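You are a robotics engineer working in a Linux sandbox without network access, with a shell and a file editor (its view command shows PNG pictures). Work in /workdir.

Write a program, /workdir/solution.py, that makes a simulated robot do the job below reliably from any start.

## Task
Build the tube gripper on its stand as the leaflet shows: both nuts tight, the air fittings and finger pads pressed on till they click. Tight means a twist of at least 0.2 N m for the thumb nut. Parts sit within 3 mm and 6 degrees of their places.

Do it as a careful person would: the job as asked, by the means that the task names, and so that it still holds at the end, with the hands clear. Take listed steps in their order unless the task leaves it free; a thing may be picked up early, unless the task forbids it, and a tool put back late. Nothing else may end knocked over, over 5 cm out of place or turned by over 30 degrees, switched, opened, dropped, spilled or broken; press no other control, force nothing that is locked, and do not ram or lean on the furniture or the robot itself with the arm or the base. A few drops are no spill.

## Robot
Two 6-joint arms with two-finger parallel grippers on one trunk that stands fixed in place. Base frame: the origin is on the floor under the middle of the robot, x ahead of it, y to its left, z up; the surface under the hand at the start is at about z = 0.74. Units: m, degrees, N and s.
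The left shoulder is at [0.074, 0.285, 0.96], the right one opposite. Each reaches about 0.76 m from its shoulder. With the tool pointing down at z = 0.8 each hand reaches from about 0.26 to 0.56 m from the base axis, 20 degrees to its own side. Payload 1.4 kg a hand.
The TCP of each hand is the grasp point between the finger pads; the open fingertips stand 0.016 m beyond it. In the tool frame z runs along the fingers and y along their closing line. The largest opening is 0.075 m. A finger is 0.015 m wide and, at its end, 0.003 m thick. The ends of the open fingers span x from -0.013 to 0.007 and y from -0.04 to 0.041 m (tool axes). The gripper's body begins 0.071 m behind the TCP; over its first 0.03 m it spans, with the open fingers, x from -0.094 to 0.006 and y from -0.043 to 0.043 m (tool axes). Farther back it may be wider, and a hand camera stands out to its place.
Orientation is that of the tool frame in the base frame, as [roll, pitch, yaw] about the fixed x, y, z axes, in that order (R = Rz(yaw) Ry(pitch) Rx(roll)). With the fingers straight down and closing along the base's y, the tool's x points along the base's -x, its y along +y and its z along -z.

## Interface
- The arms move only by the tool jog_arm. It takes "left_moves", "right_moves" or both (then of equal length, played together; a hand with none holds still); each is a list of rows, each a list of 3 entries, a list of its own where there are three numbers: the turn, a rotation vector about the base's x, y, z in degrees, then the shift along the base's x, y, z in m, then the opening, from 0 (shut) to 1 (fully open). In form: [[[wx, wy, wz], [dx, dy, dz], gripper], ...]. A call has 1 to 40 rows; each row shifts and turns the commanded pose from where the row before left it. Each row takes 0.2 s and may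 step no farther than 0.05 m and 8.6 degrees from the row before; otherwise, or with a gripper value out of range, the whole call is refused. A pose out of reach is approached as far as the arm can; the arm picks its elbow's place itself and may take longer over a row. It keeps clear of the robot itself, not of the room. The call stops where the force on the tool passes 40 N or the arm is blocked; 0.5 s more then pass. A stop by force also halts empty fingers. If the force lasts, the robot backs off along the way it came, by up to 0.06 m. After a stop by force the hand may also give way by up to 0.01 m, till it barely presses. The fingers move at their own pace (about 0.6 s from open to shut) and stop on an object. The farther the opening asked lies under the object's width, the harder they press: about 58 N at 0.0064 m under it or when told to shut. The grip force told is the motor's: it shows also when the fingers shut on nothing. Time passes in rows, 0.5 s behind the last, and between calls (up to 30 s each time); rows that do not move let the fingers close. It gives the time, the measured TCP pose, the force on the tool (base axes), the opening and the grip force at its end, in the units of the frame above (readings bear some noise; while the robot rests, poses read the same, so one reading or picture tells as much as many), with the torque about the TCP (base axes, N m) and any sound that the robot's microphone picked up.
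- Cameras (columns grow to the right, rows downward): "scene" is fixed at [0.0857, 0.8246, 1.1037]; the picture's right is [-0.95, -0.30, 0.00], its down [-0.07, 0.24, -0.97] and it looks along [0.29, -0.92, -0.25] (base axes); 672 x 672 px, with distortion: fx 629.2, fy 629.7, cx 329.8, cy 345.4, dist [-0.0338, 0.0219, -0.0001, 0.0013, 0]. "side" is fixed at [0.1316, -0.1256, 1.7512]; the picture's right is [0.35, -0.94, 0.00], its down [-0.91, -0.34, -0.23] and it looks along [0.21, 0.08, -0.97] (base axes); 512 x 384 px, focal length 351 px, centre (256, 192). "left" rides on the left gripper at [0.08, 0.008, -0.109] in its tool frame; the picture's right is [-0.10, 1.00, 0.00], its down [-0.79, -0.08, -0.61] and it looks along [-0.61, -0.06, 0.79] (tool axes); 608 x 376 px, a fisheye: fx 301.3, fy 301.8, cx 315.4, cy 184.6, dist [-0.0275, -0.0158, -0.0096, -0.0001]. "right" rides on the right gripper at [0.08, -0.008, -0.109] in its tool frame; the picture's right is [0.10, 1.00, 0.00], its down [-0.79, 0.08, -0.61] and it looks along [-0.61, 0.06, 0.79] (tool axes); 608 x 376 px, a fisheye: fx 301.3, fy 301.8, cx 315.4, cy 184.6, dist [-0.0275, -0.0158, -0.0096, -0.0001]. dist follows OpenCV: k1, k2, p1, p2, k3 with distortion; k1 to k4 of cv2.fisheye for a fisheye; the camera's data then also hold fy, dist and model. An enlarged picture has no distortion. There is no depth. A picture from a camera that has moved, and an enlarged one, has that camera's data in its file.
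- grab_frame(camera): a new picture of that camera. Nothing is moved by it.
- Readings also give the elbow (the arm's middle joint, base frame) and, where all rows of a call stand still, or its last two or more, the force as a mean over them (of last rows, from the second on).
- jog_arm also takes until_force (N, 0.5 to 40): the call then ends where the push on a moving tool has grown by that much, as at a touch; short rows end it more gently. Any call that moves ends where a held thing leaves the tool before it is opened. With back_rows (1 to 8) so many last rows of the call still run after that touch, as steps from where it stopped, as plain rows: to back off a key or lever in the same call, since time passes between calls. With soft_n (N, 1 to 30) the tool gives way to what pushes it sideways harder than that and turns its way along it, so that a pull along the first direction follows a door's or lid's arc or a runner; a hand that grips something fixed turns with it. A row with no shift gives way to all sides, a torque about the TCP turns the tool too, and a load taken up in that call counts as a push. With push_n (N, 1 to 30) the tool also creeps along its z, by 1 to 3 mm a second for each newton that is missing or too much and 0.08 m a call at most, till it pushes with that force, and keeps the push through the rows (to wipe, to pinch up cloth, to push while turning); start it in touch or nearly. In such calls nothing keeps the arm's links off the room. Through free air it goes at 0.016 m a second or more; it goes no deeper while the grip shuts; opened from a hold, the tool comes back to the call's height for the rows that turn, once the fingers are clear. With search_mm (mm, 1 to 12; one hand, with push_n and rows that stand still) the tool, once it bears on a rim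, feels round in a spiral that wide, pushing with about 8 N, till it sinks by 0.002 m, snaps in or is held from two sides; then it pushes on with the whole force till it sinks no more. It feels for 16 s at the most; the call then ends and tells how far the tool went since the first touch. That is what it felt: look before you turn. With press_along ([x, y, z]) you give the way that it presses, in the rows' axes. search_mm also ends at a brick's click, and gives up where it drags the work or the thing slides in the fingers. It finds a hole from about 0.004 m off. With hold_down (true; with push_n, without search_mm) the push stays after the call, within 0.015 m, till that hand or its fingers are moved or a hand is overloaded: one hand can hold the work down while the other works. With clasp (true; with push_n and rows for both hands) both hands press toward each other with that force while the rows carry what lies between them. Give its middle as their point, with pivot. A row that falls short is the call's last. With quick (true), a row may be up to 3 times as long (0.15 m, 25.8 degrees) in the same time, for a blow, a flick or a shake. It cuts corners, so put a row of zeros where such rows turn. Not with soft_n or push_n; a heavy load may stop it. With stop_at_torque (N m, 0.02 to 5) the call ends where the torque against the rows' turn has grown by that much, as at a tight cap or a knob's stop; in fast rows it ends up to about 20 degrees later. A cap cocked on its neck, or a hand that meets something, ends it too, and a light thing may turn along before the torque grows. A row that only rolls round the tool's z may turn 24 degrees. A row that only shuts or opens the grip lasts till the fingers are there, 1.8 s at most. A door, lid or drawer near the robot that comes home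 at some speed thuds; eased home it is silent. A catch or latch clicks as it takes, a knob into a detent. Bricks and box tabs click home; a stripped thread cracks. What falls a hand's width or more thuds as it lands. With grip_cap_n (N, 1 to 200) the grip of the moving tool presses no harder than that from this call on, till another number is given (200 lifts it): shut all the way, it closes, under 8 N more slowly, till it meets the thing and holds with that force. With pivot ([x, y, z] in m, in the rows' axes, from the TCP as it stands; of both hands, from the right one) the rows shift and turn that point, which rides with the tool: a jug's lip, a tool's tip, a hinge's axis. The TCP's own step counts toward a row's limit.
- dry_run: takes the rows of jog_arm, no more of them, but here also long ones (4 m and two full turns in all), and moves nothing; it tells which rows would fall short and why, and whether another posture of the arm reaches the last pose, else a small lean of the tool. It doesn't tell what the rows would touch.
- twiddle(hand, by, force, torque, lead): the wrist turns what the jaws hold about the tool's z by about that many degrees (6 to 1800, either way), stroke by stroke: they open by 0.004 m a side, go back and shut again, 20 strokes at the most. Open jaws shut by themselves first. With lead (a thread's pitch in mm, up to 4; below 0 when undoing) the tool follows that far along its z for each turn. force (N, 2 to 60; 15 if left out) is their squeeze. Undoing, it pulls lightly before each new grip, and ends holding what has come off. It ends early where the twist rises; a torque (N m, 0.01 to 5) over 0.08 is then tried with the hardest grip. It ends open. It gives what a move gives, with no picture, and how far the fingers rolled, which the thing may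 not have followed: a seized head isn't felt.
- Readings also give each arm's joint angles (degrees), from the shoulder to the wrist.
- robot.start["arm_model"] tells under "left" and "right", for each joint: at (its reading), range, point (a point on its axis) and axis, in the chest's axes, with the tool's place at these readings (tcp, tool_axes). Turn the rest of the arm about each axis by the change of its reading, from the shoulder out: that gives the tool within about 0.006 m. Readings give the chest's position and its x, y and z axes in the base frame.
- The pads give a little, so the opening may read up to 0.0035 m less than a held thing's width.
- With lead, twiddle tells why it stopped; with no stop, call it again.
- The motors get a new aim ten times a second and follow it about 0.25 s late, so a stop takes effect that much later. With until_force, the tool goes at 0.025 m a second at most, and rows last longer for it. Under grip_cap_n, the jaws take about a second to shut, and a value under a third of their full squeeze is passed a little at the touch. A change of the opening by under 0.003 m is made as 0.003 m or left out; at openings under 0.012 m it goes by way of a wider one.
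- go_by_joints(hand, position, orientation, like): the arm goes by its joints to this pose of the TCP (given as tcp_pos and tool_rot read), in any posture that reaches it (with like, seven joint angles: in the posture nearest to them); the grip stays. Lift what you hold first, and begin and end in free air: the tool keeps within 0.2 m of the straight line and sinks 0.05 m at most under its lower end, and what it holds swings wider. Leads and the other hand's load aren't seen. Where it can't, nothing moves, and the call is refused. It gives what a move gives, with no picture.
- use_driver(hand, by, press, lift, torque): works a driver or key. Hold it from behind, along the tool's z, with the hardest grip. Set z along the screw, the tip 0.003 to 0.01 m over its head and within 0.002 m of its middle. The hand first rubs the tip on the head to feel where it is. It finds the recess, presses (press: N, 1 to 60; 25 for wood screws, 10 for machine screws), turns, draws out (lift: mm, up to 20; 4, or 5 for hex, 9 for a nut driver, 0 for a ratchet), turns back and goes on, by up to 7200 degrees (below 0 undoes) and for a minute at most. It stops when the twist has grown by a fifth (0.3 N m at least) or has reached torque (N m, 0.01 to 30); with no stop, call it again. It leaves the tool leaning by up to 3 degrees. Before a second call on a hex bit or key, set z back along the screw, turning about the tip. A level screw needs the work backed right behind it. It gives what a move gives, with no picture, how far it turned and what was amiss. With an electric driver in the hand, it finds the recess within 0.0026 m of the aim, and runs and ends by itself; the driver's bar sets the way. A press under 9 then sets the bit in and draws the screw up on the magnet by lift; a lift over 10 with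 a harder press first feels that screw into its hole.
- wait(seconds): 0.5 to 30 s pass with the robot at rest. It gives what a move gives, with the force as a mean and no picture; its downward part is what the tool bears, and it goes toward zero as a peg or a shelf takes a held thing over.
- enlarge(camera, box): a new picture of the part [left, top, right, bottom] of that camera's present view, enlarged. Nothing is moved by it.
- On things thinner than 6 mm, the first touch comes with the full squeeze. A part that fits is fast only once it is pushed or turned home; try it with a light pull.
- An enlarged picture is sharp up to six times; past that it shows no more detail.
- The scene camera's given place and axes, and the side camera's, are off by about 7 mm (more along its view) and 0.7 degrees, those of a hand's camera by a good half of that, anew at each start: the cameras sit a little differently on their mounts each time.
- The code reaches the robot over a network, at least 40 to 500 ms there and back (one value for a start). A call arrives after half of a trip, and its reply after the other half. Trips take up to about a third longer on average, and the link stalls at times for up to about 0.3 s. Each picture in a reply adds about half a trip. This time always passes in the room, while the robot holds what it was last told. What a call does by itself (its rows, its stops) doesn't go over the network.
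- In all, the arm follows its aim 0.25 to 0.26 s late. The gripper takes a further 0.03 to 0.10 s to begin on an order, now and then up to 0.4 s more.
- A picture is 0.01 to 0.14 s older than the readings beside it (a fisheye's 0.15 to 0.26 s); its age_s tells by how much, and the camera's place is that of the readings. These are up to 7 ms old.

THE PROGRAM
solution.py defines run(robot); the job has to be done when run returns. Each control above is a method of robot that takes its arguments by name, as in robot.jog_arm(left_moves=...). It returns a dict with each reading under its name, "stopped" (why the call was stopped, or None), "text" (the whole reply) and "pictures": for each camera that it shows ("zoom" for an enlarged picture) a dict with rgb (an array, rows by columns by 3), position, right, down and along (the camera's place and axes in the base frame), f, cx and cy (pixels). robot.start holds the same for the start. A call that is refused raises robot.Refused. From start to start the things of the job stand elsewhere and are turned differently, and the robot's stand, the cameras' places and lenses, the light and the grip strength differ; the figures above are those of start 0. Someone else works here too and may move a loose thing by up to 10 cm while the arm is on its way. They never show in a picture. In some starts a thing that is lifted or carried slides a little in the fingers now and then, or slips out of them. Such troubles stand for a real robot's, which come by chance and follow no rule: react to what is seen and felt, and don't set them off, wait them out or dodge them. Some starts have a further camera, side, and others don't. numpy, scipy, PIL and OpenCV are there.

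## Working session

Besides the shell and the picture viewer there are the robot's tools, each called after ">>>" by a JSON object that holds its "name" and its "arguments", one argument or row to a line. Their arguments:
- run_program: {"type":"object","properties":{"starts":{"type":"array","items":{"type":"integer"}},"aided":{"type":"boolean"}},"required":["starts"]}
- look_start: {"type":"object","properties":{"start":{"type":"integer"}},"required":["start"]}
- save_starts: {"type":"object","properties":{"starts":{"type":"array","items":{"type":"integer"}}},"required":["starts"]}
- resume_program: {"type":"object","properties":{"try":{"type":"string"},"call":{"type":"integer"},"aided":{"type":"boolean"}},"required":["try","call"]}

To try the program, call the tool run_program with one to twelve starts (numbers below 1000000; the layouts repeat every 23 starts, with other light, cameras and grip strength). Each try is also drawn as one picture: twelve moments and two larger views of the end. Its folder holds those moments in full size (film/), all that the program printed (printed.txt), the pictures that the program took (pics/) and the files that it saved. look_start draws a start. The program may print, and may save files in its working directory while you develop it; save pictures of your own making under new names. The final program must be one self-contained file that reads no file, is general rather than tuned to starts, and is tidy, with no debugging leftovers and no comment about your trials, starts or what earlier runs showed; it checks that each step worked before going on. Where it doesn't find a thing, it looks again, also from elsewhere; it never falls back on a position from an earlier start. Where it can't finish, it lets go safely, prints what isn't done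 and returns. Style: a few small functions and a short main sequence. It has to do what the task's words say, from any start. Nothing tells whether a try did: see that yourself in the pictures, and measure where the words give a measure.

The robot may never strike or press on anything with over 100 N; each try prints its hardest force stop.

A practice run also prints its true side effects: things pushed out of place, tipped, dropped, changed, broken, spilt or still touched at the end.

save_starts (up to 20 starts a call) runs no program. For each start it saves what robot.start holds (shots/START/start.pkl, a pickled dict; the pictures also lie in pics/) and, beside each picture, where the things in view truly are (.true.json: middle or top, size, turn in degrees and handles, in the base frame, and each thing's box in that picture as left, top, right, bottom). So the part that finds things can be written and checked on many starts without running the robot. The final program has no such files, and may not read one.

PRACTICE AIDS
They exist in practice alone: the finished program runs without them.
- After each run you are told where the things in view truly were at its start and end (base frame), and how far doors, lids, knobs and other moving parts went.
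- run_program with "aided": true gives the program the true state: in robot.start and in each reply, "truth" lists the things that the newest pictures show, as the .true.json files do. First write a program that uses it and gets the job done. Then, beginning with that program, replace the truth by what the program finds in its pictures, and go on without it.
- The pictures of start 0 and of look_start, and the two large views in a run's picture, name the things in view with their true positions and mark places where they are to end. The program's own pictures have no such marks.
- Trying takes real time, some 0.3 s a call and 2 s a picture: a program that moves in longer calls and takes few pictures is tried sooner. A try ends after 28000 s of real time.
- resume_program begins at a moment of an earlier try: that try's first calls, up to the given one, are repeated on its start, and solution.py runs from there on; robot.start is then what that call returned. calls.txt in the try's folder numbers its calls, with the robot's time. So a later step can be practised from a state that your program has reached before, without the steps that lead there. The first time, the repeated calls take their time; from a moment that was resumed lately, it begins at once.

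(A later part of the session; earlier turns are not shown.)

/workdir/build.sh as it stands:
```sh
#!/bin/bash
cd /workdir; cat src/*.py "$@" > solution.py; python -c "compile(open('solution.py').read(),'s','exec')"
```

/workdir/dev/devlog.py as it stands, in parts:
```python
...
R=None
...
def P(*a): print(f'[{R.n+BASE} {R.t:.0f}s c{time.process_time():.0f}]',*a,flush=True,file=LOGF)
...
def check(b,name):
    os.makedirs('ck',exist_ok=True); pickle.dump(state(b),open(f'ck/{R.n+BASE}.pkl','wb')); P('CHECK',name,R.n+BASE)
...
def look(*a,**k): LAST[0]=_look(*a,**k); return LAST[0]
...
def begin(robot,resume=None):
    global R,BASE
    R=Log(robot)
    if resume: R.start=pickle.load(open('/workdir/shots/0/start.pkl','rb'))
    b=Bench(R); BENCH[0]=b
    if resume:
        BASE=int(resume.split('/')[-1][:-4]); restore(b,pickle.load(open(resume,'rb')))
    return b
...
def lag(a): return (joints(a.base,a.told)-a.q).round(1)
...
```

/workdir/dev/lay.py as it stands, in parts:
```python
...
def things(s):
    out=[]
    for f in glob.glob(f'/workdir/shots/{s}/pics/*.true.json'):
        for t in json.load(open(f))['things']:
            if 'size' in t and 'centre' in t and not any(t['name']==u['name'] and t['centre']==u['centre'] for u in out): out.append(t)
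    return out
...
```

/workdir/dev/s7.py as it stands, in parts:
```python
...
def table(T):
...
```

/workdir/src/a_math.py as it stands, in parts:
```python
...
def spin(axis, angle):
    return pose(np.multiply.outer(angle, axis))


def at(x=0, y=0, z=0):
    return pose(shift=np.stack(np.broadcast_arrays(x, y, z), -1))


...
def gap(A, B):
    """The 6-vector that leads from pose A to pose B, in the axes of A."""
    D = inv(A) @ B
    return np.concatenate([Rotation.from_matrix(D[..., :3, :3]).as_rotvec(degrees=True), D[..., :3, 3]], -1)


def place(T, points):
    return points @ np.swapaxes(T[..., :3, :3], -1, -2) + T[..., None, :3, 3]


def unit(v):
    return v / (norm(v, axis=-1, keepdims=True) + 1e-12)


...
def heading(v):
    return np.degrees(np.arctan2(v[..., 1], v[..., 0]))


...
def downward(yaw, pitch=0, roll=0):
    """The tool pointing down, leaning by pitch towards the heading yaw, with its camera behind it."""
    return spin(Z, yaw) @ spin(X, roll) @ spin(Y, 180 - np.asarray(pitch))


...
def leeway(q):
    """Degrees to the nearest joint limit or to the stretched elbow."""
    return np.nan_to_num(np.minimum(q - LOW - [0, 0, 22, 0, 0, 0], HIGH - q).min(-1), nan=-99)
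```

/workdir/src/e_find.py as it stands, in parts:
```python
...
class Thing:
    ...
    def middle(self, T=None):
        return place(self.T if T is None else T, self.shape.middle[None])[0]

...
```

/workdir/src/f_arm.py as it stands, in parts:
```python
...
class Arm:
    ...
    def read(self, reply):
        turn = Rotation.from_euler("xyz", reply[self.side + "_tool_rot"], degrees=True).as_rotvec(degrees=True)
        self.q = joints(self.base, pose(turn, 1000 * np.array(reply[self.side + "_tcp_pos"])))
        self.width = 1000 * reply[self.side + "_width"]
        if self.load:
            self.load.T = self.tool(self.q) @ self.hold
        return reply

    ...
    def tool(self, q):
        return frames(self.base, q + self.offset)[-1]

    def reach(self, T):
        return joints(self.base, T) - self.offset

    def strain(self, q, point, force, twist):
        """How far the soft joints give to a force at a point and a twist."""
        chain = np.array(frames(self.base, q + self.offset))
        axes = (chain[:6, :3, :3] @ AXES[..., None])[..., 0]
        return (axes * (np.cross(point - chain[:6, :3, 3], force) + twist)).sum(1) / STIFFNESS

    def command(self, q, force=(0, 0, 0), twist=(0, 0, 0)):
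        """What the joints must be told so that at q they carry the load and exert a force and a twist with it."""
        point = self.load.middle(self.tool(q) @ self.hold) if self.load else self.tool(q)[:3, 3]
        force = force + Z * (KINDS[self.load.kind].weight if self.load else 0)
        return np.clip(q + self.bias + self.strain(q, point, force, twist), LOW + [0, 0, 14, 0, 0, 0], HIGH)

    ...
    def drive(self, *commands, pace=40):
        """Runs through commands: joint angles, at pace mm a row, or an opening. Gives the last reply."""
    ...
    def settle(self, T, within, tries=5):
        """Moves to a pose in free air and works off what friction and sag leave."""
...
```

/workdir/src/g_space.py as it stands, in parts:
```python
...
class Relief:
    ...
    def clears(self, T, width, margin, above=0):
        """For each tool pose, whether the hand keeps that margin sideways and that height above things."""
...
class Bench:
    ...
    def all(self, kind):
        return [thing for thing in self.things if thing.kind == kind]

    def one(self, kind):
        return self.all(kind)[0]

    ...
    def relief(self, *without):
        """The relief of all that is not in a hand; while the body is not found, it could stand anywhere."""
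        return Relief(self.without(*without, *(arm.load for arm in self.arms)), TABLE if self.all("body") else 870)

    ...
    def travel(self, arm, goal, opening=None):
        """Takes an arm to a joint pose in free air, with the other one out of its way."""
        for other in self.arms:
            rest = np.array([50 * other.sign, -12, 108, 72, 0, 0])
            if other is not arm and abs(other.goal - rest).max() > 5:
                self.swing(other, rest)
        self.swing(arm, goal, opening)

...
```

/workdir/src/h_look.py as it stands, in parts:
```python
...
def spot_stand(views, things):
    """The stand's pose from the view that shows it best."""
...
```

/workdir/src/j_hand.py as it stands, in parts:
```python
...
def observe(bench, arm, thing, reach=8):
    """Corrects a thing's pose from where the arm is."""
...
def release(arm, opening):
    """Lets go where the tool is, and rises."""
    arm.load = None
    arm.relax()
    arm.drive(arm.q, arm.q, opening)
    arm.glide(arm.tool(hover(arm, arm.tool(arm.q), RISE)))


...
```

View /workdir/runs/029_start4/film.png

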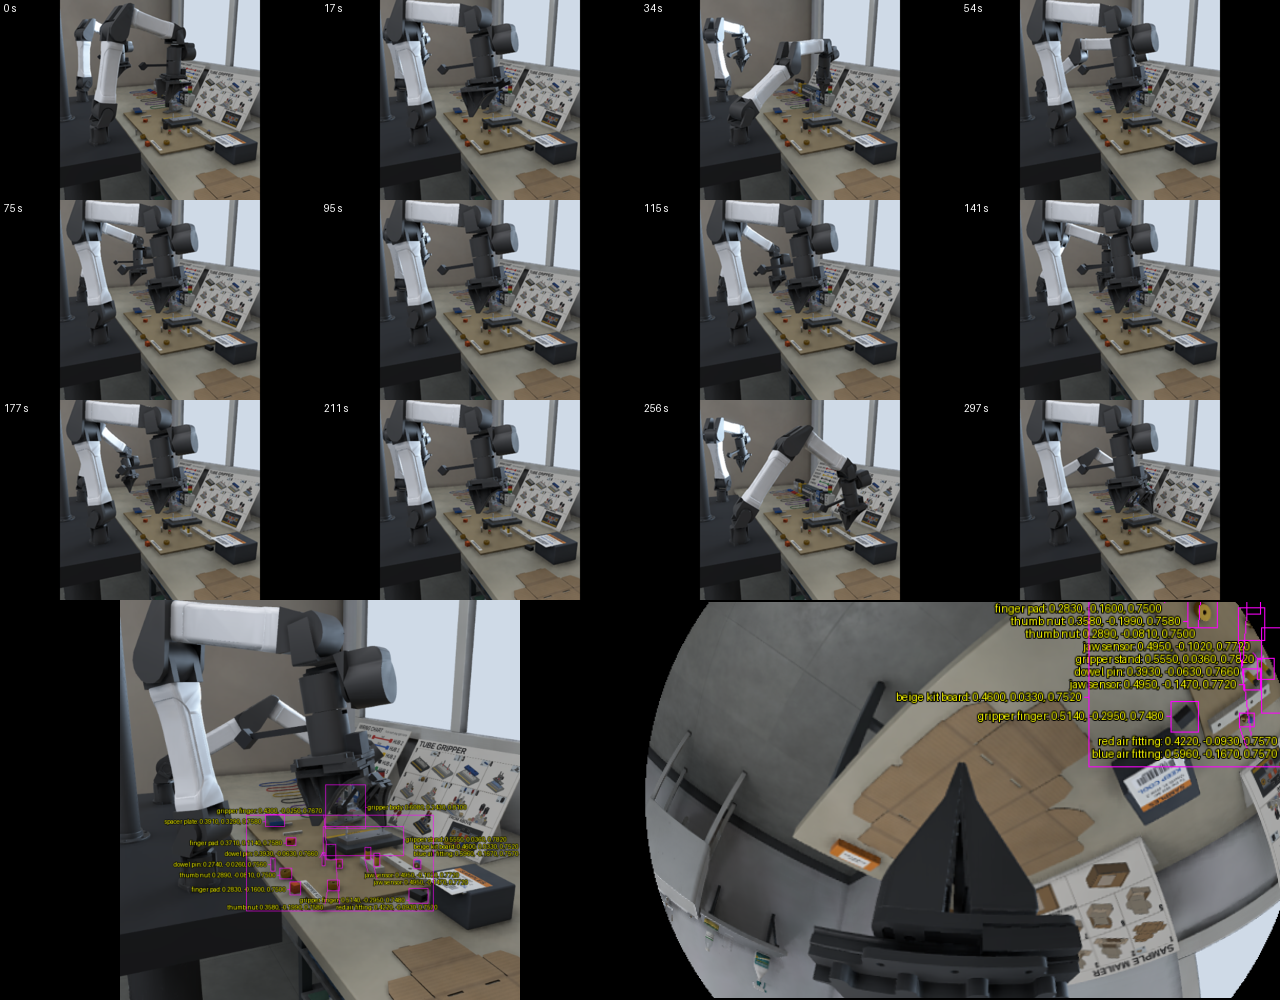

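View /tmp/lay.png

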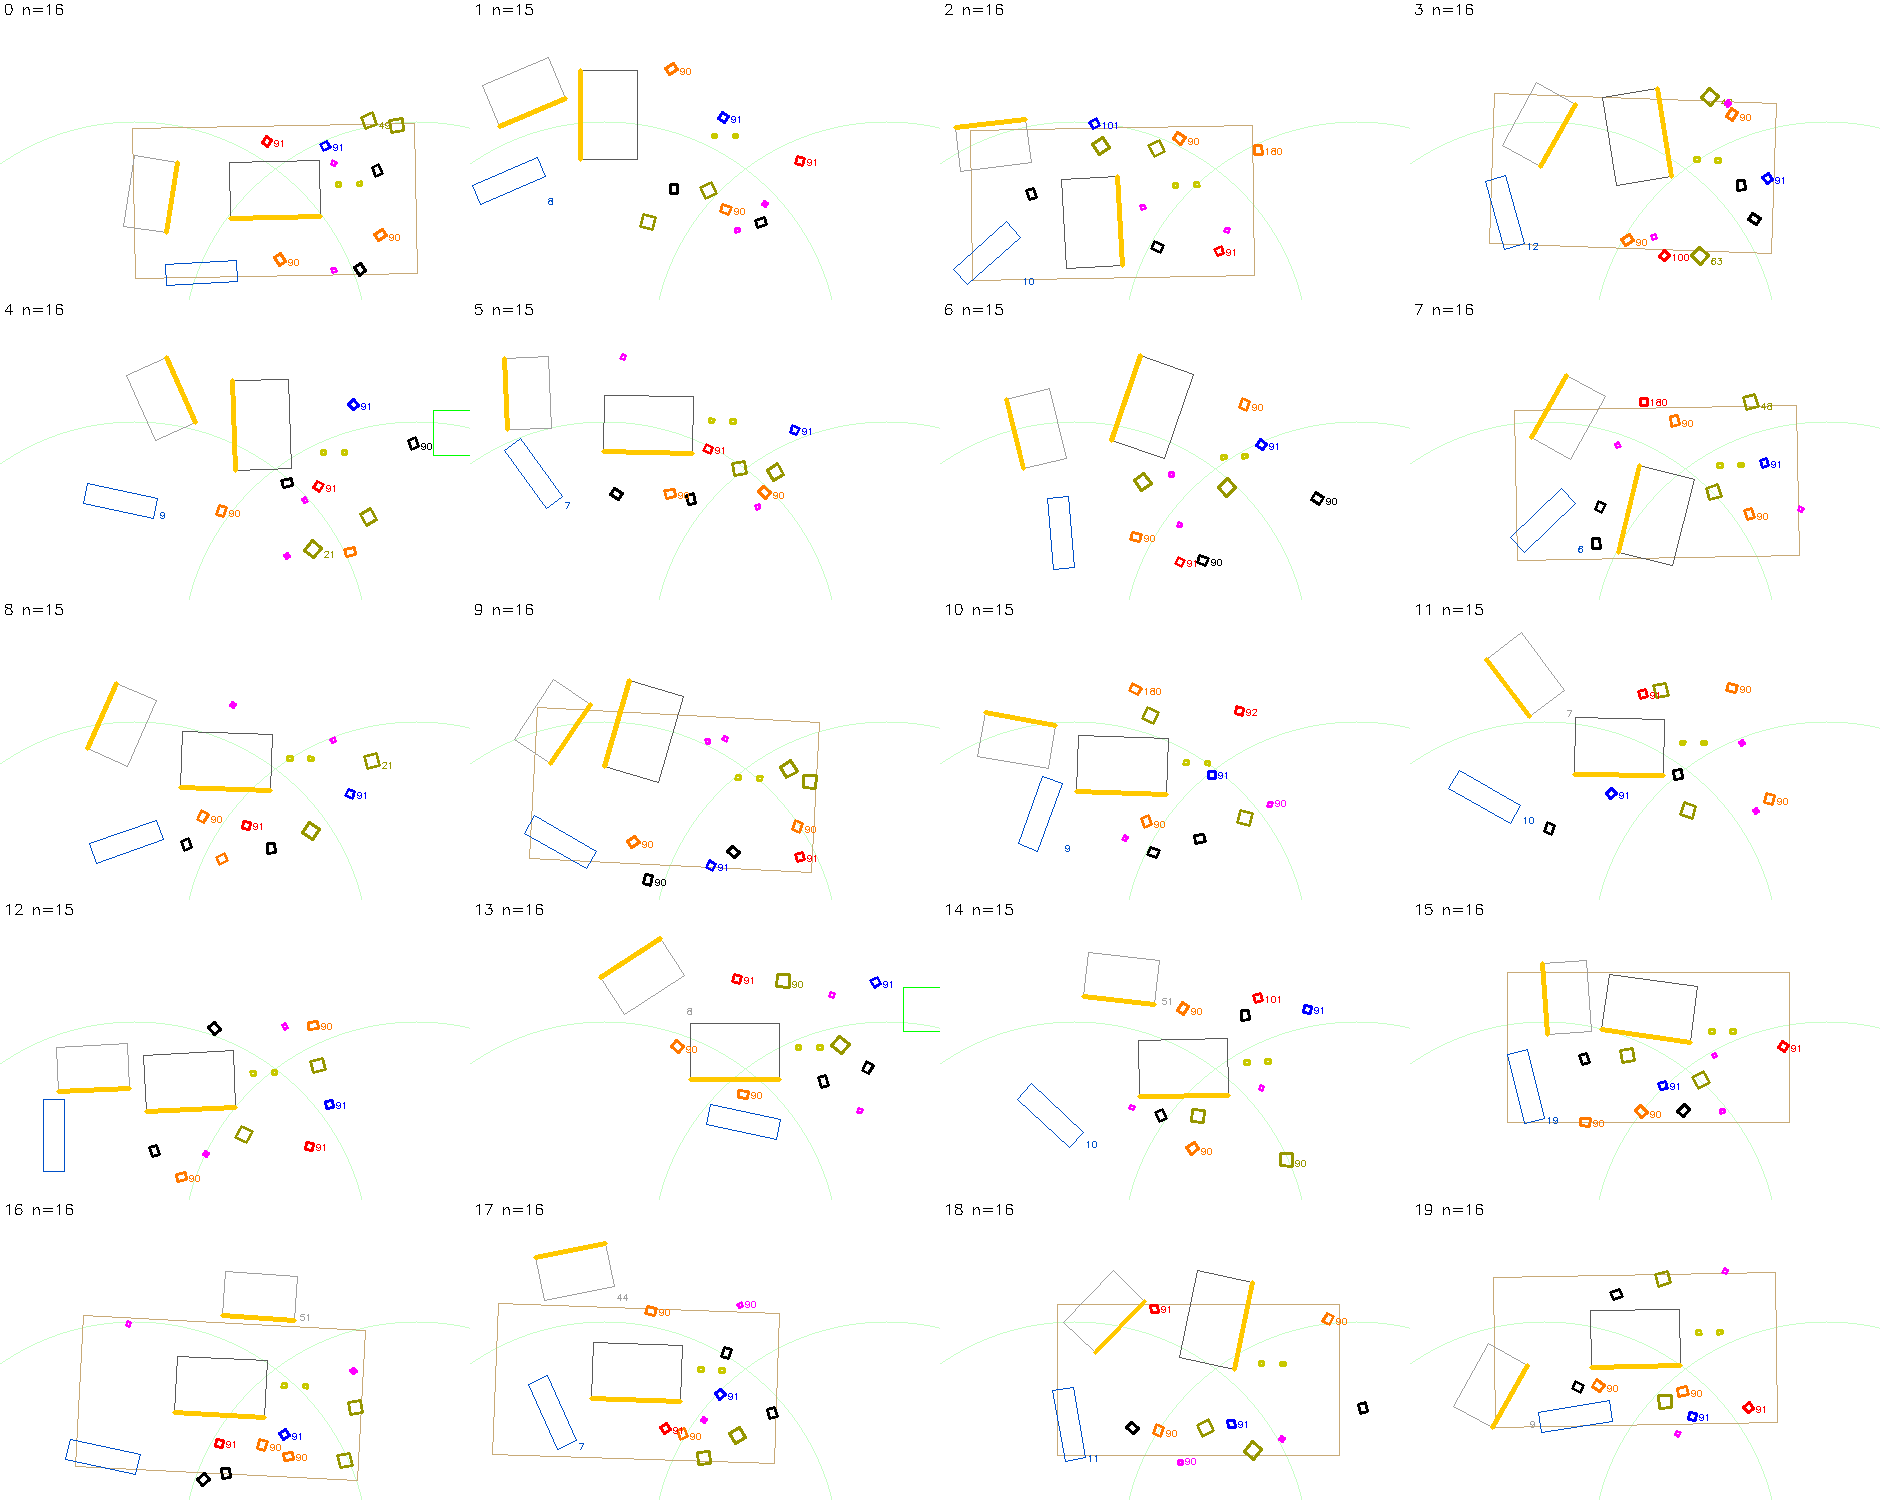

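```bash
cd /workdir && cat > /tmp/a.py <<'E'
import sys; sys.path.insert(0,'/workdir/dev'); from lay import things
import numpy as np
for s in range(20):
    T=things(s); t=[t for t in T if t['name']=='gripper stand'][0]; b=[t for t in T if 'board' in t['name']]
    print(s,t['centre'],t['yaw'],t['tilt'],t['size'], (b[0]['centre'],b[0]['yaw']) if b else '')
E
python /tmp/a.py; ls runs/009_start*; cat runs/009_start*/printed.txt | cut -c1-200 | head -60; tail -30 runs/009_start*/solution.py | cut -c1-260
```

```text
0 [0.416, 0.0, 0.782] -89.0 0 [0.19, 0.12, 0.065] ([0.391, 0.0, 0.752], -89.0)
1 [0.574, 0.289, 0.782] -180.0 0 [0.19, 0.12, 0.065] 
2 [0.346, 0.262, 0.782] 3.0 0 [0.19, 0.12, 0.065] ([0.387, 0.218, 0.752], -89.0)
3 [0.527, 0.102, 0.782] 9.0 0 [0.19, 0.12, 0.065] ([0.45, 0.111, 0.752], -92.0)
4 [0.554, 0.028, 0.781] -178.0 1 [0.19, 0.12, 0.065] 
5 [0.555, 0.206, 0.782] -91.0 0 [0.19, 0.12, 0.065] 
6 [0.591, 0.133, 0.78] 161.0 3 [0.19, 0.12, 0.065] 
7 [0.36, 0.061, 0.782] 166.0 0 [0.19, 0.12, 0.065] ([0.43, 0.06, 0.752], -89.0)
8 [0.477, 0.103, 0.782] -92.0 0 [0.19, 0.12, 0.065] 
9 [0.539, 0.215, 0.781] 164.0 2 [0.19, 0.12, 0.065] ([0.414, 0.15, 0.752], -93.0)
10 [0.468, 0.197, 0.782] -92.0 0 [0.19, 0.12, 0.065] 
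11 [0.507, 0.14, 0.782] -91.0 0 [0.19, 0.12, 0.065] 
12 [0.433, 0.181, 0.782] -87.0 0 [0.19, 0.12, 0.065] 
13 [0.497, 0.021, 0.782] -90.0 0 [0.19, 0.12, 0.065] 
14 [0.462, 0.067, 0.782] -89.0 0 [0.19, 0.12, 0.065] 
15 [0.589, 0.075, 0.782] -98.0 0 [0.19, 0.12, 0.065] ([0.505, 0.078, 0.752], -90.0)
16 [0.422, 0.115, 0.782] -93.0 0 [0.19, 0.12, 0.065] ([0.397, 0.116, 0.752], -93.0)
17 [0.453, 0.23, 0.782] -92.0 0 [0.19, 0.12, 0.065] ([0.428, 0.231, 0.752], -92.0)
18 [0.564, -0.002, 0.781] -12.0 2 [0.19, 0.12, 0.065] ([0.436, 0.036, 0.752], -90.0)
19 [0.525, 0.105, 0.782] -89.0 0 [0.19, 0.12, 0.065] ([0.5, 0.105, 0.752], -89.0)
calls.txt
film
film.png
log.pkl
pics
printed.txt
solution.py
above 2.4 None [426.3  62.2 858.6] F [4.1, -2.4, 0.3] w 0.0299 0.1 
down 4.1 None [426.7  62.3 799.2] F [-0.2, -0.3, 1.2] w 0.0299 0.1 
grip 5.2 None [426.1  61.2 799.3] F [0.5, 0.5, 0.9] w 0.0053 58.5 
pull 10 6.7 None [425.9  60.9 800.7] F [5.9, -5.8, -12.7] w 0.0053 57.7 
   dq [ 0.06 -2.57  0.01  2.15  0.15  0.06]
pull 13 8.4 None [424.8  60.7 800.6] F [15.2, -9.0, -14.7] w 0.0053 58.3 
   dq [-0.03 -2.16  0.66  5.81  0.12  0.06]
pull 16 10.1 None [422.2  61.9 799.2] F [11.1, -7.3, -5.2] w 0.0053 57.7 
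   dq [-0.02 -1.85  1.22  9.1   0.19  0.06]
pull 19 11.8 None [416.4  65.9 798.6] F [14.9, -9.4, -5.5] w 0.0053 58.5 
   dq [-0.01 -1.14  1.93 11.66  0.27  0.06]
pull 19 12.8 None [411.8  67.7 798.8] F [14.8, -10.6, -4.9] w 0.0053 58.4 
   dq [-0.11 -1.29  2.26 12.    0.37  0.16]
pull 22 14.5 None [404.3  70.  798.5] F [14.3, -10.4, -2.6] w 0.0053 57.8 
   dq [-0.29 -0.58  2.62 15.46  0.44  0.16]
pull 22 15.6 None [399.4  73.  798.4] F [17.1, -14.3, -7.9] w 0.0053 57.8 
   dq [-0.19 -0.89  3.45 14.88  0.84  0.16]
pull 25 17.5 None [390.5  77.  796.9] F [13.5, -11.3, -0.9] w 0.0053 58.0 
   dq [-0.38 -0.31  4.02 17.88  0.92  0.16]
pull 25 18.6 None [382.5  81.2 797. ] F [15.0, -13.7, -2.7] w 0.0053 57.4 
   dq [-0.48 -0.23  3.94 18.35  1.12  0.17]
pull 25 19.7 None [374.5  85.  797.2] F [16.1, -13.9, -2.4] w 0.0053 58.6 
   dq [-0.67 -0.07  3.87 18.72  0.82 -0.03]
pull 25 20.8 None [368.3  88.5 796.9] F [13.4, -14.3, -2.7] w 0.0053 57.8 
   dq [-0.67 -0.28  4.02 19.14  1.12  0.07]
pull 25 21.8 None [362.3  91.7 797.4] F [14.9, -14.6, -2.4] w 0.0053 58.0 
   dq [-0.77 -0.16  4.21 18.93  1.23  0.18]
pull 25 22.7 None [362.2  91.7 797.3] F [14.7, -14.2, -3.4] w 0.0053 58.5 
   dq [-0.77 -1.18  5.9  18.38  1.23  0.18]
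pull 28 23.6 None [362.2  91.7 797.3] F [14.6, -13.4, -2.4] w 0.0053 58.3 
   dq [-0.76 -0.87  6.8  21.95  1.2   0.18]
pull 31 24.5 None [362.1  91.7 797.3] F [15.3, -14.0, -4.0] w 0.0053 58.1 
   dq [-0.75 -0.54  7.67 25.52  1.17  0.17]
put 28.9 stopped in row 17 (left hand): the force on the tool passed its limit at 43 N (the readings are from after the stop); the commanded pose is now the measured one [369.   87.7 800.5] F [2.5, 0.
end 31.7 None [370.2  87.7 898.3] F [-0.2, 0.2, -3.0] w 0.075 0.0 ['stops so far: 1, the hardest at 43 N']
        c=[t for t in r.get('truth',[]) if t['name']==name and(near is None or np.linalg.norm(np.array(t['centre'][:2])-near[:2])<0.03)]
        if c: return c[0]
KP=np.array([80,80,80,10,10,10.])
def jac(h,q):
    T=fk(h,q); return np.array([np.r_[(fk(h,q+d*.01)-T)[:3,3],np.radians(rvec(fk(h,q+d*.01)[:3,:3]@T[:3,:3].T))]/np.radians(.01) for d in np.eye(6)]).T
CMD={}
def cmd(R,h,C,g,step=0.03,turn=7,**k):
    A=CMD.get(h,tcp(R.last,h)); rs=rows(A,C,g,step,turn)
    for i in range(0,len(rs),40): r=R.jog_arm(**{h+'_moves':rs[i:i+40]},**k)
    CMD[h]=tcp(r,h) if r['stopped'] else C
    return r
def forced(h,T,F,M=(0,0,0)):
    q=ik(h,T)-OFF[h]; return fk(h,q+np.degrees(jac(h,q).T@np.r_[F,M]/KP))
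def run(robot):
    R=Log(robot); P=robot.start['pictures']; h='left'
    try:
        Rr=down(-33,40); T=pose(Rr,np.array([0.428,0.062,0.792])-Rr@[0,0,0.004]); A=T.copy(); A[2,3]+=0.06
        r=cmd(R,h,nominal(h,A),0.4); show('above',r,h)
        r=cmd(R,h,nominal(h,T),0.4,0.012); show('down',r,h)
        r=step(R,h,(0,0,0),0,1); show('grip',r,h); T=true(r,h); u=rv([0,0,-33])@[-1,0,0]; T0=T.copy(); F=10
        for i in range(22):
            r=cmd(R,h,forced(h,T,u*F+[0,0,13]),0,0.006,2); show(f'pull {F}',r,h); print('   dq',ik(h,CMD[h])-q6(r,h))
            s=(true(r,h)[:3,3]-T[:3,3])@u
            if s<0.006: F+=3
            T[:3,3]+=u*max(s,0)
            if r['stopped'] or (T[:3,3]-T0[:3,3])@u>0.09 or F>33: break
        R.enlarge(camera='scene',box=[190,300,400,480])
        r=cmd(R,h,forced(h,T,[0,0,0]),0,0.01); show('put',r,h)
        r=step(R,h,(0,0,0),1,1); r=step(R,h,(0,0,0.1),1,4); show('end',r,h)
    finally: R.save()
```

```bash
cd /workdir && cat > /tmp/a.py <<'E'
exec(open('/workdir/dev/s7.py').read().split("if __name__=='__main__':\n  for s")[0])
import time
for x,y in((470,120),(510,120),(500,250)):
  for yaw in(-150,-135,-120,-90,-60,-45,45,60,90,120):
    t0=time.time(); print(x,y,'%4d'%yaw,table(at(x,y,781)@spin(Z,yaw)))
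print(time.time()-t0)
E
time python /tmp/a.py
```

```text
470 120 -150 do  0 do  0 sp  0 bo 15 nu  0  56/  0 nu  0 124/ 50 se 15 se 15 re  0 bl  0 fi 15 fi 15 pa 15 pa 15
470 120 -135 do  0 do  0 sp  0 bo 15 nu  0  88/  0 nu  0  72/-10 se 15 se 15 re  0 bl  0 fi 15 fi 15 pa 15 pa 15
470 120 -120 do  0 do  0 sp  0 bo 15 nu  0  84/  0 nu  0  80/-10 se 15 se 15 re 15 bl 15 fi 15 fi 15 pa 15 pa 15
470 120  -90 do  0 do  0 sp  0 bo 15 nu  0  68/-10 nu  0  92/  0 se 15 se 15 re  0 bl  0 fi 15 fi 15 pa 15 pa 15
470 120  -60 do  0 do  0 sp  0 bo 15 nu  0 112/ 50 nu  0  40/ 10 se 15 se 15 re  0 bl  0 fi 15 fi 15 pa 15 pa 15
470 120  -45 do  0 do  0 sp  0 bo 15 nu 15 124/ 50 nu 15  48/ 10 se  0 se 15 re  0 bl  0 fi 15 fi 15 pa 15 pa 15
470 120   45 do  0 do  0 sp  0 bo 15 nu  0  84/-10 nu  0  92/  0 se 30 se 30 re 15 bl 15 fi 15 fi 15 pa 15 pa 15
470 120   60 do  0 do  0 sp  0 bo 15 nu  0  84/  0 nu  0  92/  0 se 30 se 30 re 15 bl 15 fi 15 fi 15 pa 15 pa 15
470 120   90 do  0 do  0 sp  0 bo 15 nu  0  80/  0 nu  0  84/-10 se 30 se 30 re 15 bl 15 fi 15 fi 15 pa 15 pa 15
470 120  120 do  0 do  0 sp  0 bo 15 nu 15  48/ 10 nu  0 112/ 50 se 15 se 15 re 15 bl  0 fi 15 fi 15 pa 15 pa 15
510 120 -150 do 15 do  0 sp 15 bo 15 nu 15  24/-20 nu  0 120/ 50 se 60 se 15 re  0 bl  0 fi 30 fi 15 pa 30 pa 15
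510 120 -135 do  0 do  0 sp 15 bo 15 nu 15  48/ 10 nu  0  68/-10 se 60 se 15 re  0 bl  0 fi 15 fi 15 pa 15 pa 15
510 120 -120 do  0 do  0 sp  0 bo 15 nu  0  56/  0 nu  0  68/  0 se 15 se 15 re 15 bl 15 fi 15 fi 15 pa 15 pa 15
510 120  -90 do  0 do  0 sp 15 bo 15 nu  0  64/-10 nu 15  48/ 10 se 15 se 60 re  0 bl  0 fi 15 fi 15 pa 15 pa 15
510 120  -60 do  0 do 15 sp 15 bo 15 nu  0 112/ 50 nu 15  56/ 60 se 15 se -- re  0 bl 15 fi 15 fi 30 pa 15 pa 30
510 120  -45 do  0 do 15 sp 15 bo 15 nu 15 124/ 50 nu 45  36/ 60 se 15 se 60 re  0 bl  0 fi 15 fi 30 pa 15 pa 15
510 120   45 do  0 do  0 sp 15 bo 15 nu  0  68/-10 nu 15  52/ 10 se 30 se 30 re 15 bl 15 fi 15 fi 15 pa 15 pa 15
510 120   60 do  0 do  0 sp  0 bo 15 nu  0  84/  0 nu 15  48/  0 se 30 se 30 re 15 bl 30 fi 15 fi 15 pa 15 pa 15
510 120   90 do  0 do  0 sp 15 bo 15 nu 15  48/ 10 nu  0  68/  0 se 30 se 30 re 30 bl 30 fi 15 fi 15 pa 15 pa 15
510 120  120 do 15 do  0 sp 15 bo 15 nu 15  56/ 60 nu  0 112/ 50 se 30 se 30 re 15 bl 15 fi 30 fi 15 pa 30 pa 15
500 250 -150 do  0 do  0 sp  0 bo 15 nu 15  48/ 10 nu  0 112/ 50 se 15 se  0 re  0 bl  0 fi 15 fi 15 pa 15 pa 15
500 250 -135 do  0 do  0 sp  0 bo 15 nu  0  56/  0 nu  0  64/-20 se 15 se 15 re  0 bl  0 fi 15 fi 15 pa 15 pa 15
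500 250 -120 do  0 do  0 sp  0 bo 15 nu  0  92/  0 nu  0  76/-20 se 15 se 15 re  0 bl  0 fi 15 fi 15 pa 15 pa 15
500 250  -90 do  0 do  0 sp  0 bo 15 nu  0  84/-10 nu  0  84/  0 se 15 se 15 re 15 bl 15 fi 15 fi 15 pa 15 pa 15
500 250  -60 do  0 do  0 sp  0 bo 15 nu  0  68/-20 nu  0  64/  0 se 15 se 15 re  0 bl  0 fi 15 fi 15 pa 15 pa 15
500 250  -45 do  0 do  0 sp  0 bo 15 nu  0 108/ 50 nu  0  48/ 10 se  0 se 15 re  0 bl  0 fi 15 fi 15 pa 15 pa 15
500 250   45 do  0 do  0 sp  0 bo 15 nu  0  76/-20 nu 15  52/ 10 se 30 se 30 re 15 bl 15 fi 15 fi 15 pa 15 pa 15
500 250   60 do  0 do  0 sp  0 bo 15 nu  0  84/-10 nu  0  92/  0 se 30 se 30 re 15 bl 15 fi 15 fi 15 pa 15 pa 15
500 250   90 do  0 do  0 sp  0 bo 15 nu  0  92/  0 nu  0  88/-10 se 30 se 30 re 15 bl 15 fi 15 fi 15 pa 15 pa 15
500 250  120 do  0 do  0 sp  0 bo 15 nu  0  48/  0 nu  0  72/-10 se 30 se 30 re 15 bl  0 fi 15 fi 15 pa 15 pa 15
0.7713196277618408
real	0m25.838s
user	0m24.802s
sys	0m1.132s
```

```bash
cd /workdir && cat > dev/m8.py <<'E'
def tug(b,side,turn,ratio):
    stand=b.one('stand'); S=stand.T; p=place(S,np.array([[62.*side,0,22]]))[0]; c=place(S,np.array([[-80.*side,-10,22]]))[0]; rel=b.relief(); opts=[]
    A=np.linspace(0,turn,int(abs(turn)/4)+1); path=place(at(*c)@spin(Z,A),(p-c)[None])[:,0]; way=unit(Z+ratio*unit(c-path))
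    for arm,dev,tilt,flip in itertools.product(b.arms,range(-45,46,15),(10,20,30,40,50,60),(0,180)):
        Ts=at(*path.T)@downward(heading(path-arm.base)+dev,tilt)@spin(Z,flip)@at(z=-8); q=arm.reach(Ts)
        if leeway(q).min()>8 and leeway(arm.reach(at(z=35)@Ts[0]))>3 and rel.clears(Ts[:1],22,4).all():
            s=np.array([arm.strain(q[i],path[i],22*way[i],np.zeros(3)) for i in(0,-1)])
            if leeway(q[[0,-1]]+s).min()>-10: opts.append((norm((arm.tool(q[[0,-1]]+s)-Ts[[0,-1]])[:,:3,3],axis=1).max()+2*abs(s).max(),arm,Ts,dev,tilt,flip,s))
    cost,arm,Ts,*info=min(opts,key=lambda o:o[0]); P('tug',arm.side,round(cost),info,arm.reach(Ts[0]).round())
    b.travel(arm,arm.reach(at(z=35)@Ts[0]),22); observe(b,arm,stand); Ts=at(*place(stand.T@inv(S),p[None])[0]-p)@Ts; arm.settle(at(z=18)@Ts[0],1.5); arm.settle(Ts[0],1,2); arm.drive(0); P('w',arm.width)
    F=12; i=0; arm.bias=np.zeros(6)
    for n in range(70):
        arm.drive(arm.command(arm.reach(at(z=6)@Ts[i]),F*way[i]),pace=15); e=(arm.tool(arm.q)-Ts[i])[:3,3]
        P(n,i,'F',F,'err',e.round(1),'lagmm',round(norm((arm.told-arm.tool(arm.q))[:3,3])),'lag',lag(arm),'read',R.last[arm.side+'_ft_force'],'w',round(arm.width,1))
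        if e[2]<7: F=min(F+1.5,34)
        if e[2]>16: F-=1
        if e[2]>6 and norm(e[:2])<25: i+=1
        if i==len(Ts): break
    i=min(i,len(Ts)-1); now=arm.tool(arm.q); end=at(*(now-Ts[i])[:2,3])@Ts[i]; arm.drive(arm.command(arm.reach(end)),pace=12); arm.goal=arm.reach(end); P('unloaded',(arm.tool(arm.q)-end)[:3,3]); release(arm,22)
    stand.T=at(*c)@spin(Z,A[i])@at(*-c)@S; v=look(b,stand.middle(),150,330); G=stand.T; stand.T=spot_stand([v],[]); P('off prediction',gap(G,stand.T).round(1),'moved',gap(S,stand.T).round(1)); check(b,'tug')
def run(robot):
    b=begin(robot,'/workdir/runs/028_start4/ck/183.pkl')
    try:
        tug(b,-1,60,.7); tug(b,1,-40,.3)
    except Trouble as e: P('TROUBLE',e)
E
./build.sh dev/devlog.py dev/m8.py
```

```text
(no output)
```

>>> {"name": "resume_program", "arguments": {
  "try": "028_start4",
  "call": 183
}}

```text
start 4: the program ran to its end; ended at 350 s after 85 calls; force stops 0; side effects: none; picture: runs/030_start4/film.png
truly, at the start (base frame, m): gripper stand middle [0.554, 0.028, 0.781], turned -178.0 degrees; spacer plate middle [0.391, 0.329, 0.758], turned -102.0 degrees; gripper body middle [0.608, 0.243, 0.81], turned 24.0 degrees; dowel pin middle [0.274, -0.026, 0.756], turned -58.0 degrees; jaw sensor middle [0.495, -0.103, 0.772], turned -90.0 degrees; gripper finger middle [0.514, -0.295, 0.748], turned -72.0 degrees; dowel pin middle [0.393, -0.064, 0.766], turned -153.0 degrees; jaw sensor middle [0.495, -0.148, 0.772], turned -90.0 degrees; gripper finger middle [0.43, -0.026, 0.767], turned -168.0 degrees; thumb nut middle [0.289, -0.081, 0.75], turned -129.0 degrees; red air fitting middle [0.423, -0.093, 0.757], turned 149.0 degrees; finger pad middle [0.283, -0.16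, 0.75], turned -170.0 degrees; thumb nut middle [0.358, -0.199, 0.758], turned 29.0 degrees; blue air fitting middle [0.596, -0.167, 0.757], turned 132.0 degrees; finger pad middle [0.371, 0.114, 0.758], turned -107.0 degrees; sample label middle [0.536, -0.385, 0.815], turned -90.0 degrees
truly, at the end (base frame, m): gripper stand middle [0.556, 0.037, 0.781], turned -172.0 degrees; spacer plate middle [0.391, 0.329, 0.758], turned -102.0 degrees; gripper body middle [0.608, 0.243, 0.81], turned 24.0 degrees; dowel pin middle [0.274, -0.026, 0.756], turned -58.0 degrees; jaw sensor middle [0.494, -0.103, 0.772], turned -90.0 degrees; gripper finger middle [0.514, -0.295, 0.748], turned -72.0 degrees; dowel pin middle [0.392, -0.064, 0.766], turned -153.0 degrees; jaw sensor middle [0.494, -0.148, 0.772], turned -90.0 degrees; gripper finger middle [0.429, -0.026, 0.767], turned -167.0 degrees; thumb nut middle [0.289, -0.081, 0.75], turned -129.0 degrees; red air fitting middle [0.422, -0.093, 0.757], turned 149.0 degrees; finger pad middle [0.283, -0.16, 0.75], turned -170.0 degrees; thumb nut middle [0.357, -0.199, 0.758], turned 29.0 degrees; blue air fitting middle [0.595, -0.167, 0.757], turned 132.0 degrees; finger pad middle [0.37, 0.114, 0.758], turned -107.0 degrees; beige kit board middle [0.459, 0.032, 0.752], turned -90.0 degrees
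truly, parts that move: brown mailer left front ear turns from 90 (shut) to 0 (open) degrees: -0 at the start, -0 to -0 on the way, -0 at the end
```

```bash
cd /workdir && cat runs/030_start4/log.txt | cut -c1-200
```

```text
[183 266s c1] tug right 134 [-30, 50, 0, array([[ 3.02, -6.86, -2.96, -2.81, -0.15,  0.09],
       [-1.63, -6.85, -2.88, -0.18,  9.69, -2.28]])] [36. 65. 55. 14. 26. 26.]
[186 271s c1]   observe stand v 1 sup 0.82 col 0.72 turn [-0.1  0.2 -0.6] shift [-0.1 -2.   0.4] sd [0.09 0.11 0.06 0.4  0.04 0.08]
[191 275s c1] w 5.3
[192 277s c1] 0 0 F 12 err [-1.3  4.6  3.6] lagmm 76 lag [ 1.2 -4.5 -0.5 -2.1 -0.2 -0.4] read [0.2, -6.1, -14.1] w 5.3
[193 278s c1] 1 0 F 13.5 err [-1.1  4.8  3.9] lagmm 84 lag [ 1.5 -4.8 -1.  -1.9 -0.  -0.3] read [7.8, 1.5, -11.4] w 5.3
[194 278s c1] 2 0 F 15.0 err [-1.   4.9  4.5] lagmm 91 lag [ 1.7 -5.3 -1.  -2.2 -0.1 -0.3] read [7.7, -0.2, -13.1] w 5.3
[195 279s c1] 3 0 F 16.5 err [-1.2  4.8  5.2] lagmm 98 lag [ 1.9 -5.3 -2.2 -1.5 -0.  -0. ] read [10.4, 0.9, -13.1] w 5.3
[196 280s c1] 4 0 F 18.0 err [-1.4  4.8  4.9] lagmm 106 lag [ 2.1 -5.8 -2.4 -1.7 -0.1 -0. ] read [2.7, -4.8, -14.7] w 5.3
[197 281s c1] 5 0 F 19.5 err [-1.4  4.9  5.5] lagmm 113 lag [ 2.3 -6.2 -2.6 -1.9 -0.1 -0. ] read [6.2, -3.1, -15.8] w 5.3
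[198 282s c1] 6 0 F 21.0 err [-1.3  5.   7. ] lagmm 120 lag [ 2.5 -6.5 -2.7 -2.2 -0.   0. ] read [15.4, 5.0, -18.6] w 5.3
[199 283s c1] 7 1 F 21.0 err [-2.8 -4.3  7.8] lagmm 121 lag [ 2.8 -5.6 -3.9 -2.7  0.1 -0.8] read [-0.7, -10.3, -15.9] w 5.3
[200 283s c1] 8 2 F 21.0 err [ -1.3 -13.2   8. ] lagmm 123 lag [ 3.2 -5.5 -3.6 -3.8  0.4 -1.5] read [17.4, 4.2, -16.4] w 5.4
[201 284s c1] 9 3 F 21.0 err [ -0.2 -21.2   8. ] lagmm 125 lag [ 3.4 -4.8 -5.  -3.   0.4 -1.6] read [1.9, -8.6, -14.8] w 5.4
[202 285s c1] 10 4 F 21.0 err [  3.5 -24.6  10.3] lagmm 122 lag [ 3.4 -4.8 -4.7 -2.8  0.6 -1.7] read [14.4, 1.2, -16.4] w 5.4
[203 286s c1] 11 5 F 21.0 err [  6.9 -31.2   9.6] lagmm 123 lag [ 3.7 -5.2 -3.9 -3.4  1.  -1.9] read [0.0, -11.3, -14.9] w 5.4
[204 287s c1] 12 5 F 21.0 err [  6.9 -31.1  10. ] lagmm 123 lag [ 3.7 -5.2 -3.8 -3.5  1.  -1.9] read [2.6, -8.3, -15.6] w 5.4
[205 288s c1] 13 5 F 21.0 err [  6.9 -31.   10. ] lagmm 123 lag [ 3.7 -5.2 -3.8 -3.6  1.  -1.9] read [2.1, -9.6, -14.7] w 5.4
[206 288s c1] 14 5 F 21.0 err [  6.9 -30.9  10. ] lagmm 123 lag [ 3.7 -5.2 -3.7 -3.6  1.  -1.9] read [2.6, -7.9, -14.6] w 5.4
[207 289s c1] 15 5 F 21.0 err [  6.9 -30.8  10.1] lagmm 123 lag [ 3.7 -5.3 -3.7 -3.6  1.  -1.9] read [3.2, -7.9, -15.3] w 5.4
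[208 290s c1] 16 5 F 21.0 err [  6.9 -30.7  10.1] lagmm 123 lag [ 3.7 -5.3 -3.6 -3.7  1.  -1.9] read [3.2, -8.1, -14.7] w 5.4
[209 291s c1] 17 5 F 21.0 err [  6.7 -30.6   9.8] lagmm 123 lag [ 3.7 -5.3 -3.7 -3.6  1.  -1.9] read [2.8, -8.7, -15.4] w 5.4
[210 292s c1] 18 5 F 21.0 err [  6.6 -30.5   9.8] lagmm 123 lag [ 3.6 -5.2 -4.  -3.3  0.9 -1.9] read [2.7, -7.9, -15.1] w 5.4
[211 293s c1] 19 5 F 21.0 err [  6.6 -30.5   9.9] lagmm 123 lag [ 3.7 -5.  -4.2 -3.2  1.  -1.9] read [2.8, -7.7, -15.2] w 5.4
[212 294s c1] 20 5 F 21.0 err [  6.6 -30.4   9.9] lagmm 123 lag [ 3.7 -5.1 -4.1 -3.2  1.  -1.9] read [2.5, -8.8, -14.6] w 5.4
[213 294s c1] 21 5 F 21.0 err [  6.6 -30.3   9.9] lagmm 123 lag [ 3.7 -5.1 -4.1 -3.2  1.  -1.9] read [3.9, -7.5, -15.5] w 5.4
[214 295s c1] 22 5 F 21.0 err [  6.6 -30.2   9.9] lagmm 122 lag [ 3.6 -5.1 -4.  -3.3  1.  -1.9] read [3.1, -7.1, -15.1] w 5.4
[215 296s c1] 23 5 F 21.0 err [  6.6 -30.1  10. ] lagmm 122 lag [ 3.6 -5.1 -4.  -3.3  1.  -1.9] read [3.7, -7.7, -15.3] w 5.4
[216 297s c1] 24 5 F 21.0 err [  6.5 -29.9  10.1] lagmm 122 lag [ 3.6 -5.2 -3.9 -3.4  1.  -1.9] read [3.7, -7.5, -14.7] w 5.4
[217 298s c1] 25 5 F 21.0 err [  6.5 -29.8  10.1] lagmm 122 lag [ 3.6 -5.2 -3.9 -3.4  1.  -1.9] read [3.6, -8.0, -15.4] w 5.4
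[218 298s c1] 26 5 F 21.0 err [  6.6 -29.7  10.1] lagmm 122 lag [ 3.6 -5.2 -3.8 -3.4  0.9 -1.9] read [4.1, -6.8, -14.8] w 5.4
[219 299s c1] 27 5 F 21.0 err [  6.6 -29.7  10.1] lagmm 122 lag [ 3.6 -5.2 -3.8 -3.4  0.9 -1.9] read [3.7, -7.6, -15.7] w 5.4
[220 300s c1] 28 5 F 21.0 err [  6.6 -29.6  10.1] lagmm 122 lag [ 3.6 -5.2 -3.7 -3.5  0.9 -1.9] read [3.4, -7.4, -15.7] w 5.4
[221 301s c1] 29 5 F 21.0 err [  6.5 -29.5  10.1] lagmm 122 lag [ 3.6 -5.2 -3.8 -3.5  0.9 -2. ] read [2.9, -7.8, -14.9] w 5.4
[222 302s c1] 30 5 F 21.0 err [  6.5 -29.4  10.2] lagmm 122 lag [ 3.6 -5.3 -3.7 -3.5  0.9 -2. ] read [3.7, -7.2, -15.1] w 5.4
[223 303s c1] 31 5 F 21.0 err [  6.5 -29.5  10.2] lagmm 122 lag [ 3.6 -5.2 -3.7 -3.5  0.9 -2. ] read [3.6, -7.2, -15.3] w 5.4
[224 303s c1] 32 5 F 21.0 err [  6.5 -29.5  10.2] lagmm 122 lag [ 3.6 -5.2 -3.7 -3.5  0.9 -2. ] read [3.6, -6.0, -13.7] w 5.4
[225 304s c1] 33 5 F 21.0 err [  6.5 -29.4  10.2] lagmm 122 lag [ 3.6 -5.3 -3.7 -3.5  0.9 -2. ] read [3.5, -7.5, -14.6] w 5.4
[226 305s c1] 34 5 F 21.0 err [  6.4 -29.3  10.2] lagmm 122 lag [ 3.6 -5.2 -3.9 -3.3  1.  -1.9] read [4.1, -7.4, -14.6] w 5.4
[227 306s c1] 35 5 F 21.0 err [  6.4 -29.2  10.2] lagmm 122 lag [ 3.6 -5.2 -3.9 -3.4  1.  -1.9] read [3.4, -7.1, -15.5] w 5.4
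[228 307s c1] 36 5 F 21.0 err [  6.4 -29.1  10.2] lagmm 122 lag [ 3.6 -5.2 -3.8 -3.4  1.  -1.9] read [4.1, -7.8, -14.8] w 5.4
[229 308s c1] 37 5 F 21.0 err [  6.4 -29.   10.2] lagmm 122 lag [ 3.6 -5.2 -3.7 -3.4  1.  -2. ] read [5.0, -7.5, -15.8] w 5.4
[230 308s c1] 38 5 F 21.0 err [  6.3 -29.   10.2] lagmm 122 lag [ 3.5 -5.2 -3.8 -3.4  1.  -2. ] read [4.4, -7.2, -14.3] w 5.4
[231 309s c1] 39 5 F 21.0 err [  6.5 -28.7  10.2] lagmm 121 lag [ 3.5 -5.4 -3.5 -3.6  1.  -2. ] read [4.8, -6.7, -14.9] w 5.4
[232 310s c1] 40 5 F 21.0 err [  6.5 -28.6  10.2] lagmm 121 lag [ 3.5 -5.4 -3.4 -3.6  1.  -2. ] read [4.0, -6.8, -15.1] w 5.4
[233 311s c1] 41 5 F 21.0 err [  6.5 -28.6  10.2] lagmm 121 lag [ 3.5 -5.4 -3.4 -3.6  1.  -2. ] read [4.8, -6.8, -14.4] w 5.4
[234 312s c1] 42 5 F 21.0 err [  6.5 -28.5  10.3] lagmm 121 lag [ 3.5 -5.4 -3.4 -3.6  1.  -2. ] read [4.0, -7.2, -15.7] w 5.4
[235 312s c1] 43 5 F 21.0 err [  6.4 -28.4  10.3] lagmm 121 lag [ 3.5 -5.4 -3.4 -3.6  1.  -2. ] read [4.4, -7.0, -14.2] w 5.4
[236 313s c1] 44 5 F 21.0 err [  6.4 -28.4  10.3] lagmm 121 lag [ 3.5 -5.4 -3.4 -3.6  1.  -2. ] read [4.5, -6.9, -16.3] w 5.4
[237 314s c1] 45 5 F 21.0 err [  6.4 -28.3  10.3] lagmm 121 lag [ 3.5 -5.4 -3.3 -3.7  1.  -2. ] read [4.8, -7.0, -15.0] w 5.4
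[238 315s c1] 46 5 F 21.0 err [  6.4 -28.2  10.3] lagmm 121 lag [ 3.5 -5.5 -3.3 -3.7  1.  -2. ] read [3.5, -6.1, -14.4] w 5.4
[239 316s c1] 47 5 F 21.0 err [  6.4 -28.2  10.3] lagmm 121 lag [ 3.5 -5.5 -3.3 -3.7  1.  -2. ] read [4.7, -6.1, -15.0] w 5.4
[240 317s c1] 48 5 F 21.0 err [  6.  -28.1  10.2] lagmm 121 lag [ 3.5 -5.3 -3.6 -3.6  0.9 -2. ] read [3.7, -6.2, -13.6] w 5.4
[241 318s c1] 49 5 F 21.0 err [  5.9 -28.   10.2] lagmm 121 lag [ 3.4 -5.3 -3.6 -3.6  0.9 -2. ] read [4.3, -6.0, -14.7] w 5.4
[242 318s c1] 50 5 F 21.0 err [  5.9 -28.   10.2] lagmm 121 lag [ 3.4 -5.3 -3.6 -3.6  0.9 -2. ] read [5.0, -6.5, -15.0] w 5.4
[243 319s c1] 51 5 F 21.0 err [  5.9 -27.9  10.2] lagmm 121 lag [ 3.4 -5.4 -3.5 -3.6  0.9 -2. ] read [5.0, -6.4, -14.3] w 5.4
[244 320s c1] 52 5 F 21.0 err [  5.9 -27.9  10.2] lagmm 121 lag [ 3.4 -5.4 -3.5 -3.6  0.9 -2. ] read [5.3, -6.7, -14.9] w 5.4
[245 321s c1] 53 5 F 21.0 err [  5.9 -27.8  10.2] lagmm 121 lag [ 3.5 -5.3 -3.7 -3.5  1.  -2. ] read [4.3, -6.4, -14.6] w 5.4
[246 322s c1] 54 5 F 21.0 err [  5.9 -27.7  10.2] lagmm 121 lag [ 3.4 -5.3 -3.6 -3.5  1.  -2. ] read [3.6, -6.8, -14.3] w 5.4
[247 322s c1] 55 5 F 21.0 err [  5.8 -27.7  10.2] lagmm 121 lag [ 3.4 -5.3 -3.7 -3.5  1.  -2. ] read [5.2, -5.9, -14.9] w 5.4
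[248 323s c1] 56 5 F 21.0 err [  5.8 -27.7  10.2] lagmm 121 lag [ 3.4 -5.2 -3.9 -3.2  1.  -2. ] read [5.6, -7.4, -15.2] w 5.4
[249 324s c1] 57 5 F 21.0 err [  5.8 -27.7  10.2] lagmm 121 lag [ 3.4 -5.2 -3.9 -3.2  1.  -2. ] read [4.8, -6.8, -14.4] w 5.4
[250 325s c1] 58 5 F 21.0 err [  6.1 -27.6  10.2] lagmm 121 lag [ 3.4 -5.3 -3.6 -3.3  1.  -2. ] read [4.2, -6.2, -15.7] w 5.4
[251 326s c1] 59 5 F 21.0 err [  6.1 -27.6  10.2] lagmm 121 lag [ 3.4 -5.3 -3.6 -3.3  1.  -2. ] read [4.8, -5.9, -14.6] w 5.4
[252 326s c1] 60 5 F 21.0 err [  6.1 -27.5  10.2] lagmm 121 lag [ 3.4 -5.4 -3.6 -3.4  1.  -2. ] read [5.5, -5.9, -15.6] w 5.4
[253 327s c1] 61 5 F 21.0 err [  6.  -27.5  10.2] lagmm 121 lag [ 3.4 -5.3 -3.8 -3.2  1.  -1.9] read [5.2, -6.2, -14.9] w 5.4
[254 328s c1] 62 5 F 21.0 err [  6.  -27.4  10.2] lagmm 121 lag [ 3.4 -5.3 -3.7 -3.3  1.  -1.9] read [4.5, -5.1, -14.7] w 5.4
[255 329s c2] 63 5 F 21.0 err [  6.  -27.4  10.2] lagmm 121 lag [ 3.4 -5.3 -3.7 -3.3  1.  -1.9] read [4.6, -6.0, -14.1] w 5.4
[256 330s c2] 64 5 F 21.0 err [  6.  -27.3  10.2] lagmm 121 lag [ 3.4 -5.3 -3.7 -3.3  1.  -1.9] read [6.0, -5.8, -15.8] w 5.4
[257 331s c2] 65 5 F 21.0 err [  6.  -27.3  10.2] lagmm 121 lag [ 3.4 -5.3 -3.7 -3.3  1.  -1.9] read [5.4, -5.6, -15.3] w 5.4
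[258 332s c2] 66 5 F 21.0 err [  6.  -27.2  10.2] lagmm 121 lag [ 3.4 -5.3 -3.6 -3.3  1.  -1.9] read [5.2, -5.6, -14.8] w 5.4
[259 332s c2] 67 5 F 21.0 err [  5.9 -27.2  10.2] lagmm 121 lag [ 3.4 -5.3 -3.7 -3.3  1.  -1.9] read [5.7, -5.6, -15.3] w 5.4
[260 333s c2] 68 5 F 21.0 err [  5.9 -27.   10.2] lagmm 120 lag [ 3.4 -5.3 -3.6 -3.3  1.  -1.9] read [5.1, -5.7, -16.1] w 5.4
[261 334s c2] 69 5 F 21.0 err [  5.9 -27.   10.2] lagmm 120 lag [ 3.4 -5.3 -3.6 -3.3  1.  -1.9] read [5.4, -5.4, -15.8] w 5.4
[262 337s c2] unloaded [ 1.37 -2.88  0.56]
[268 349s c2] TROUBLE the stand is not to be seen
```

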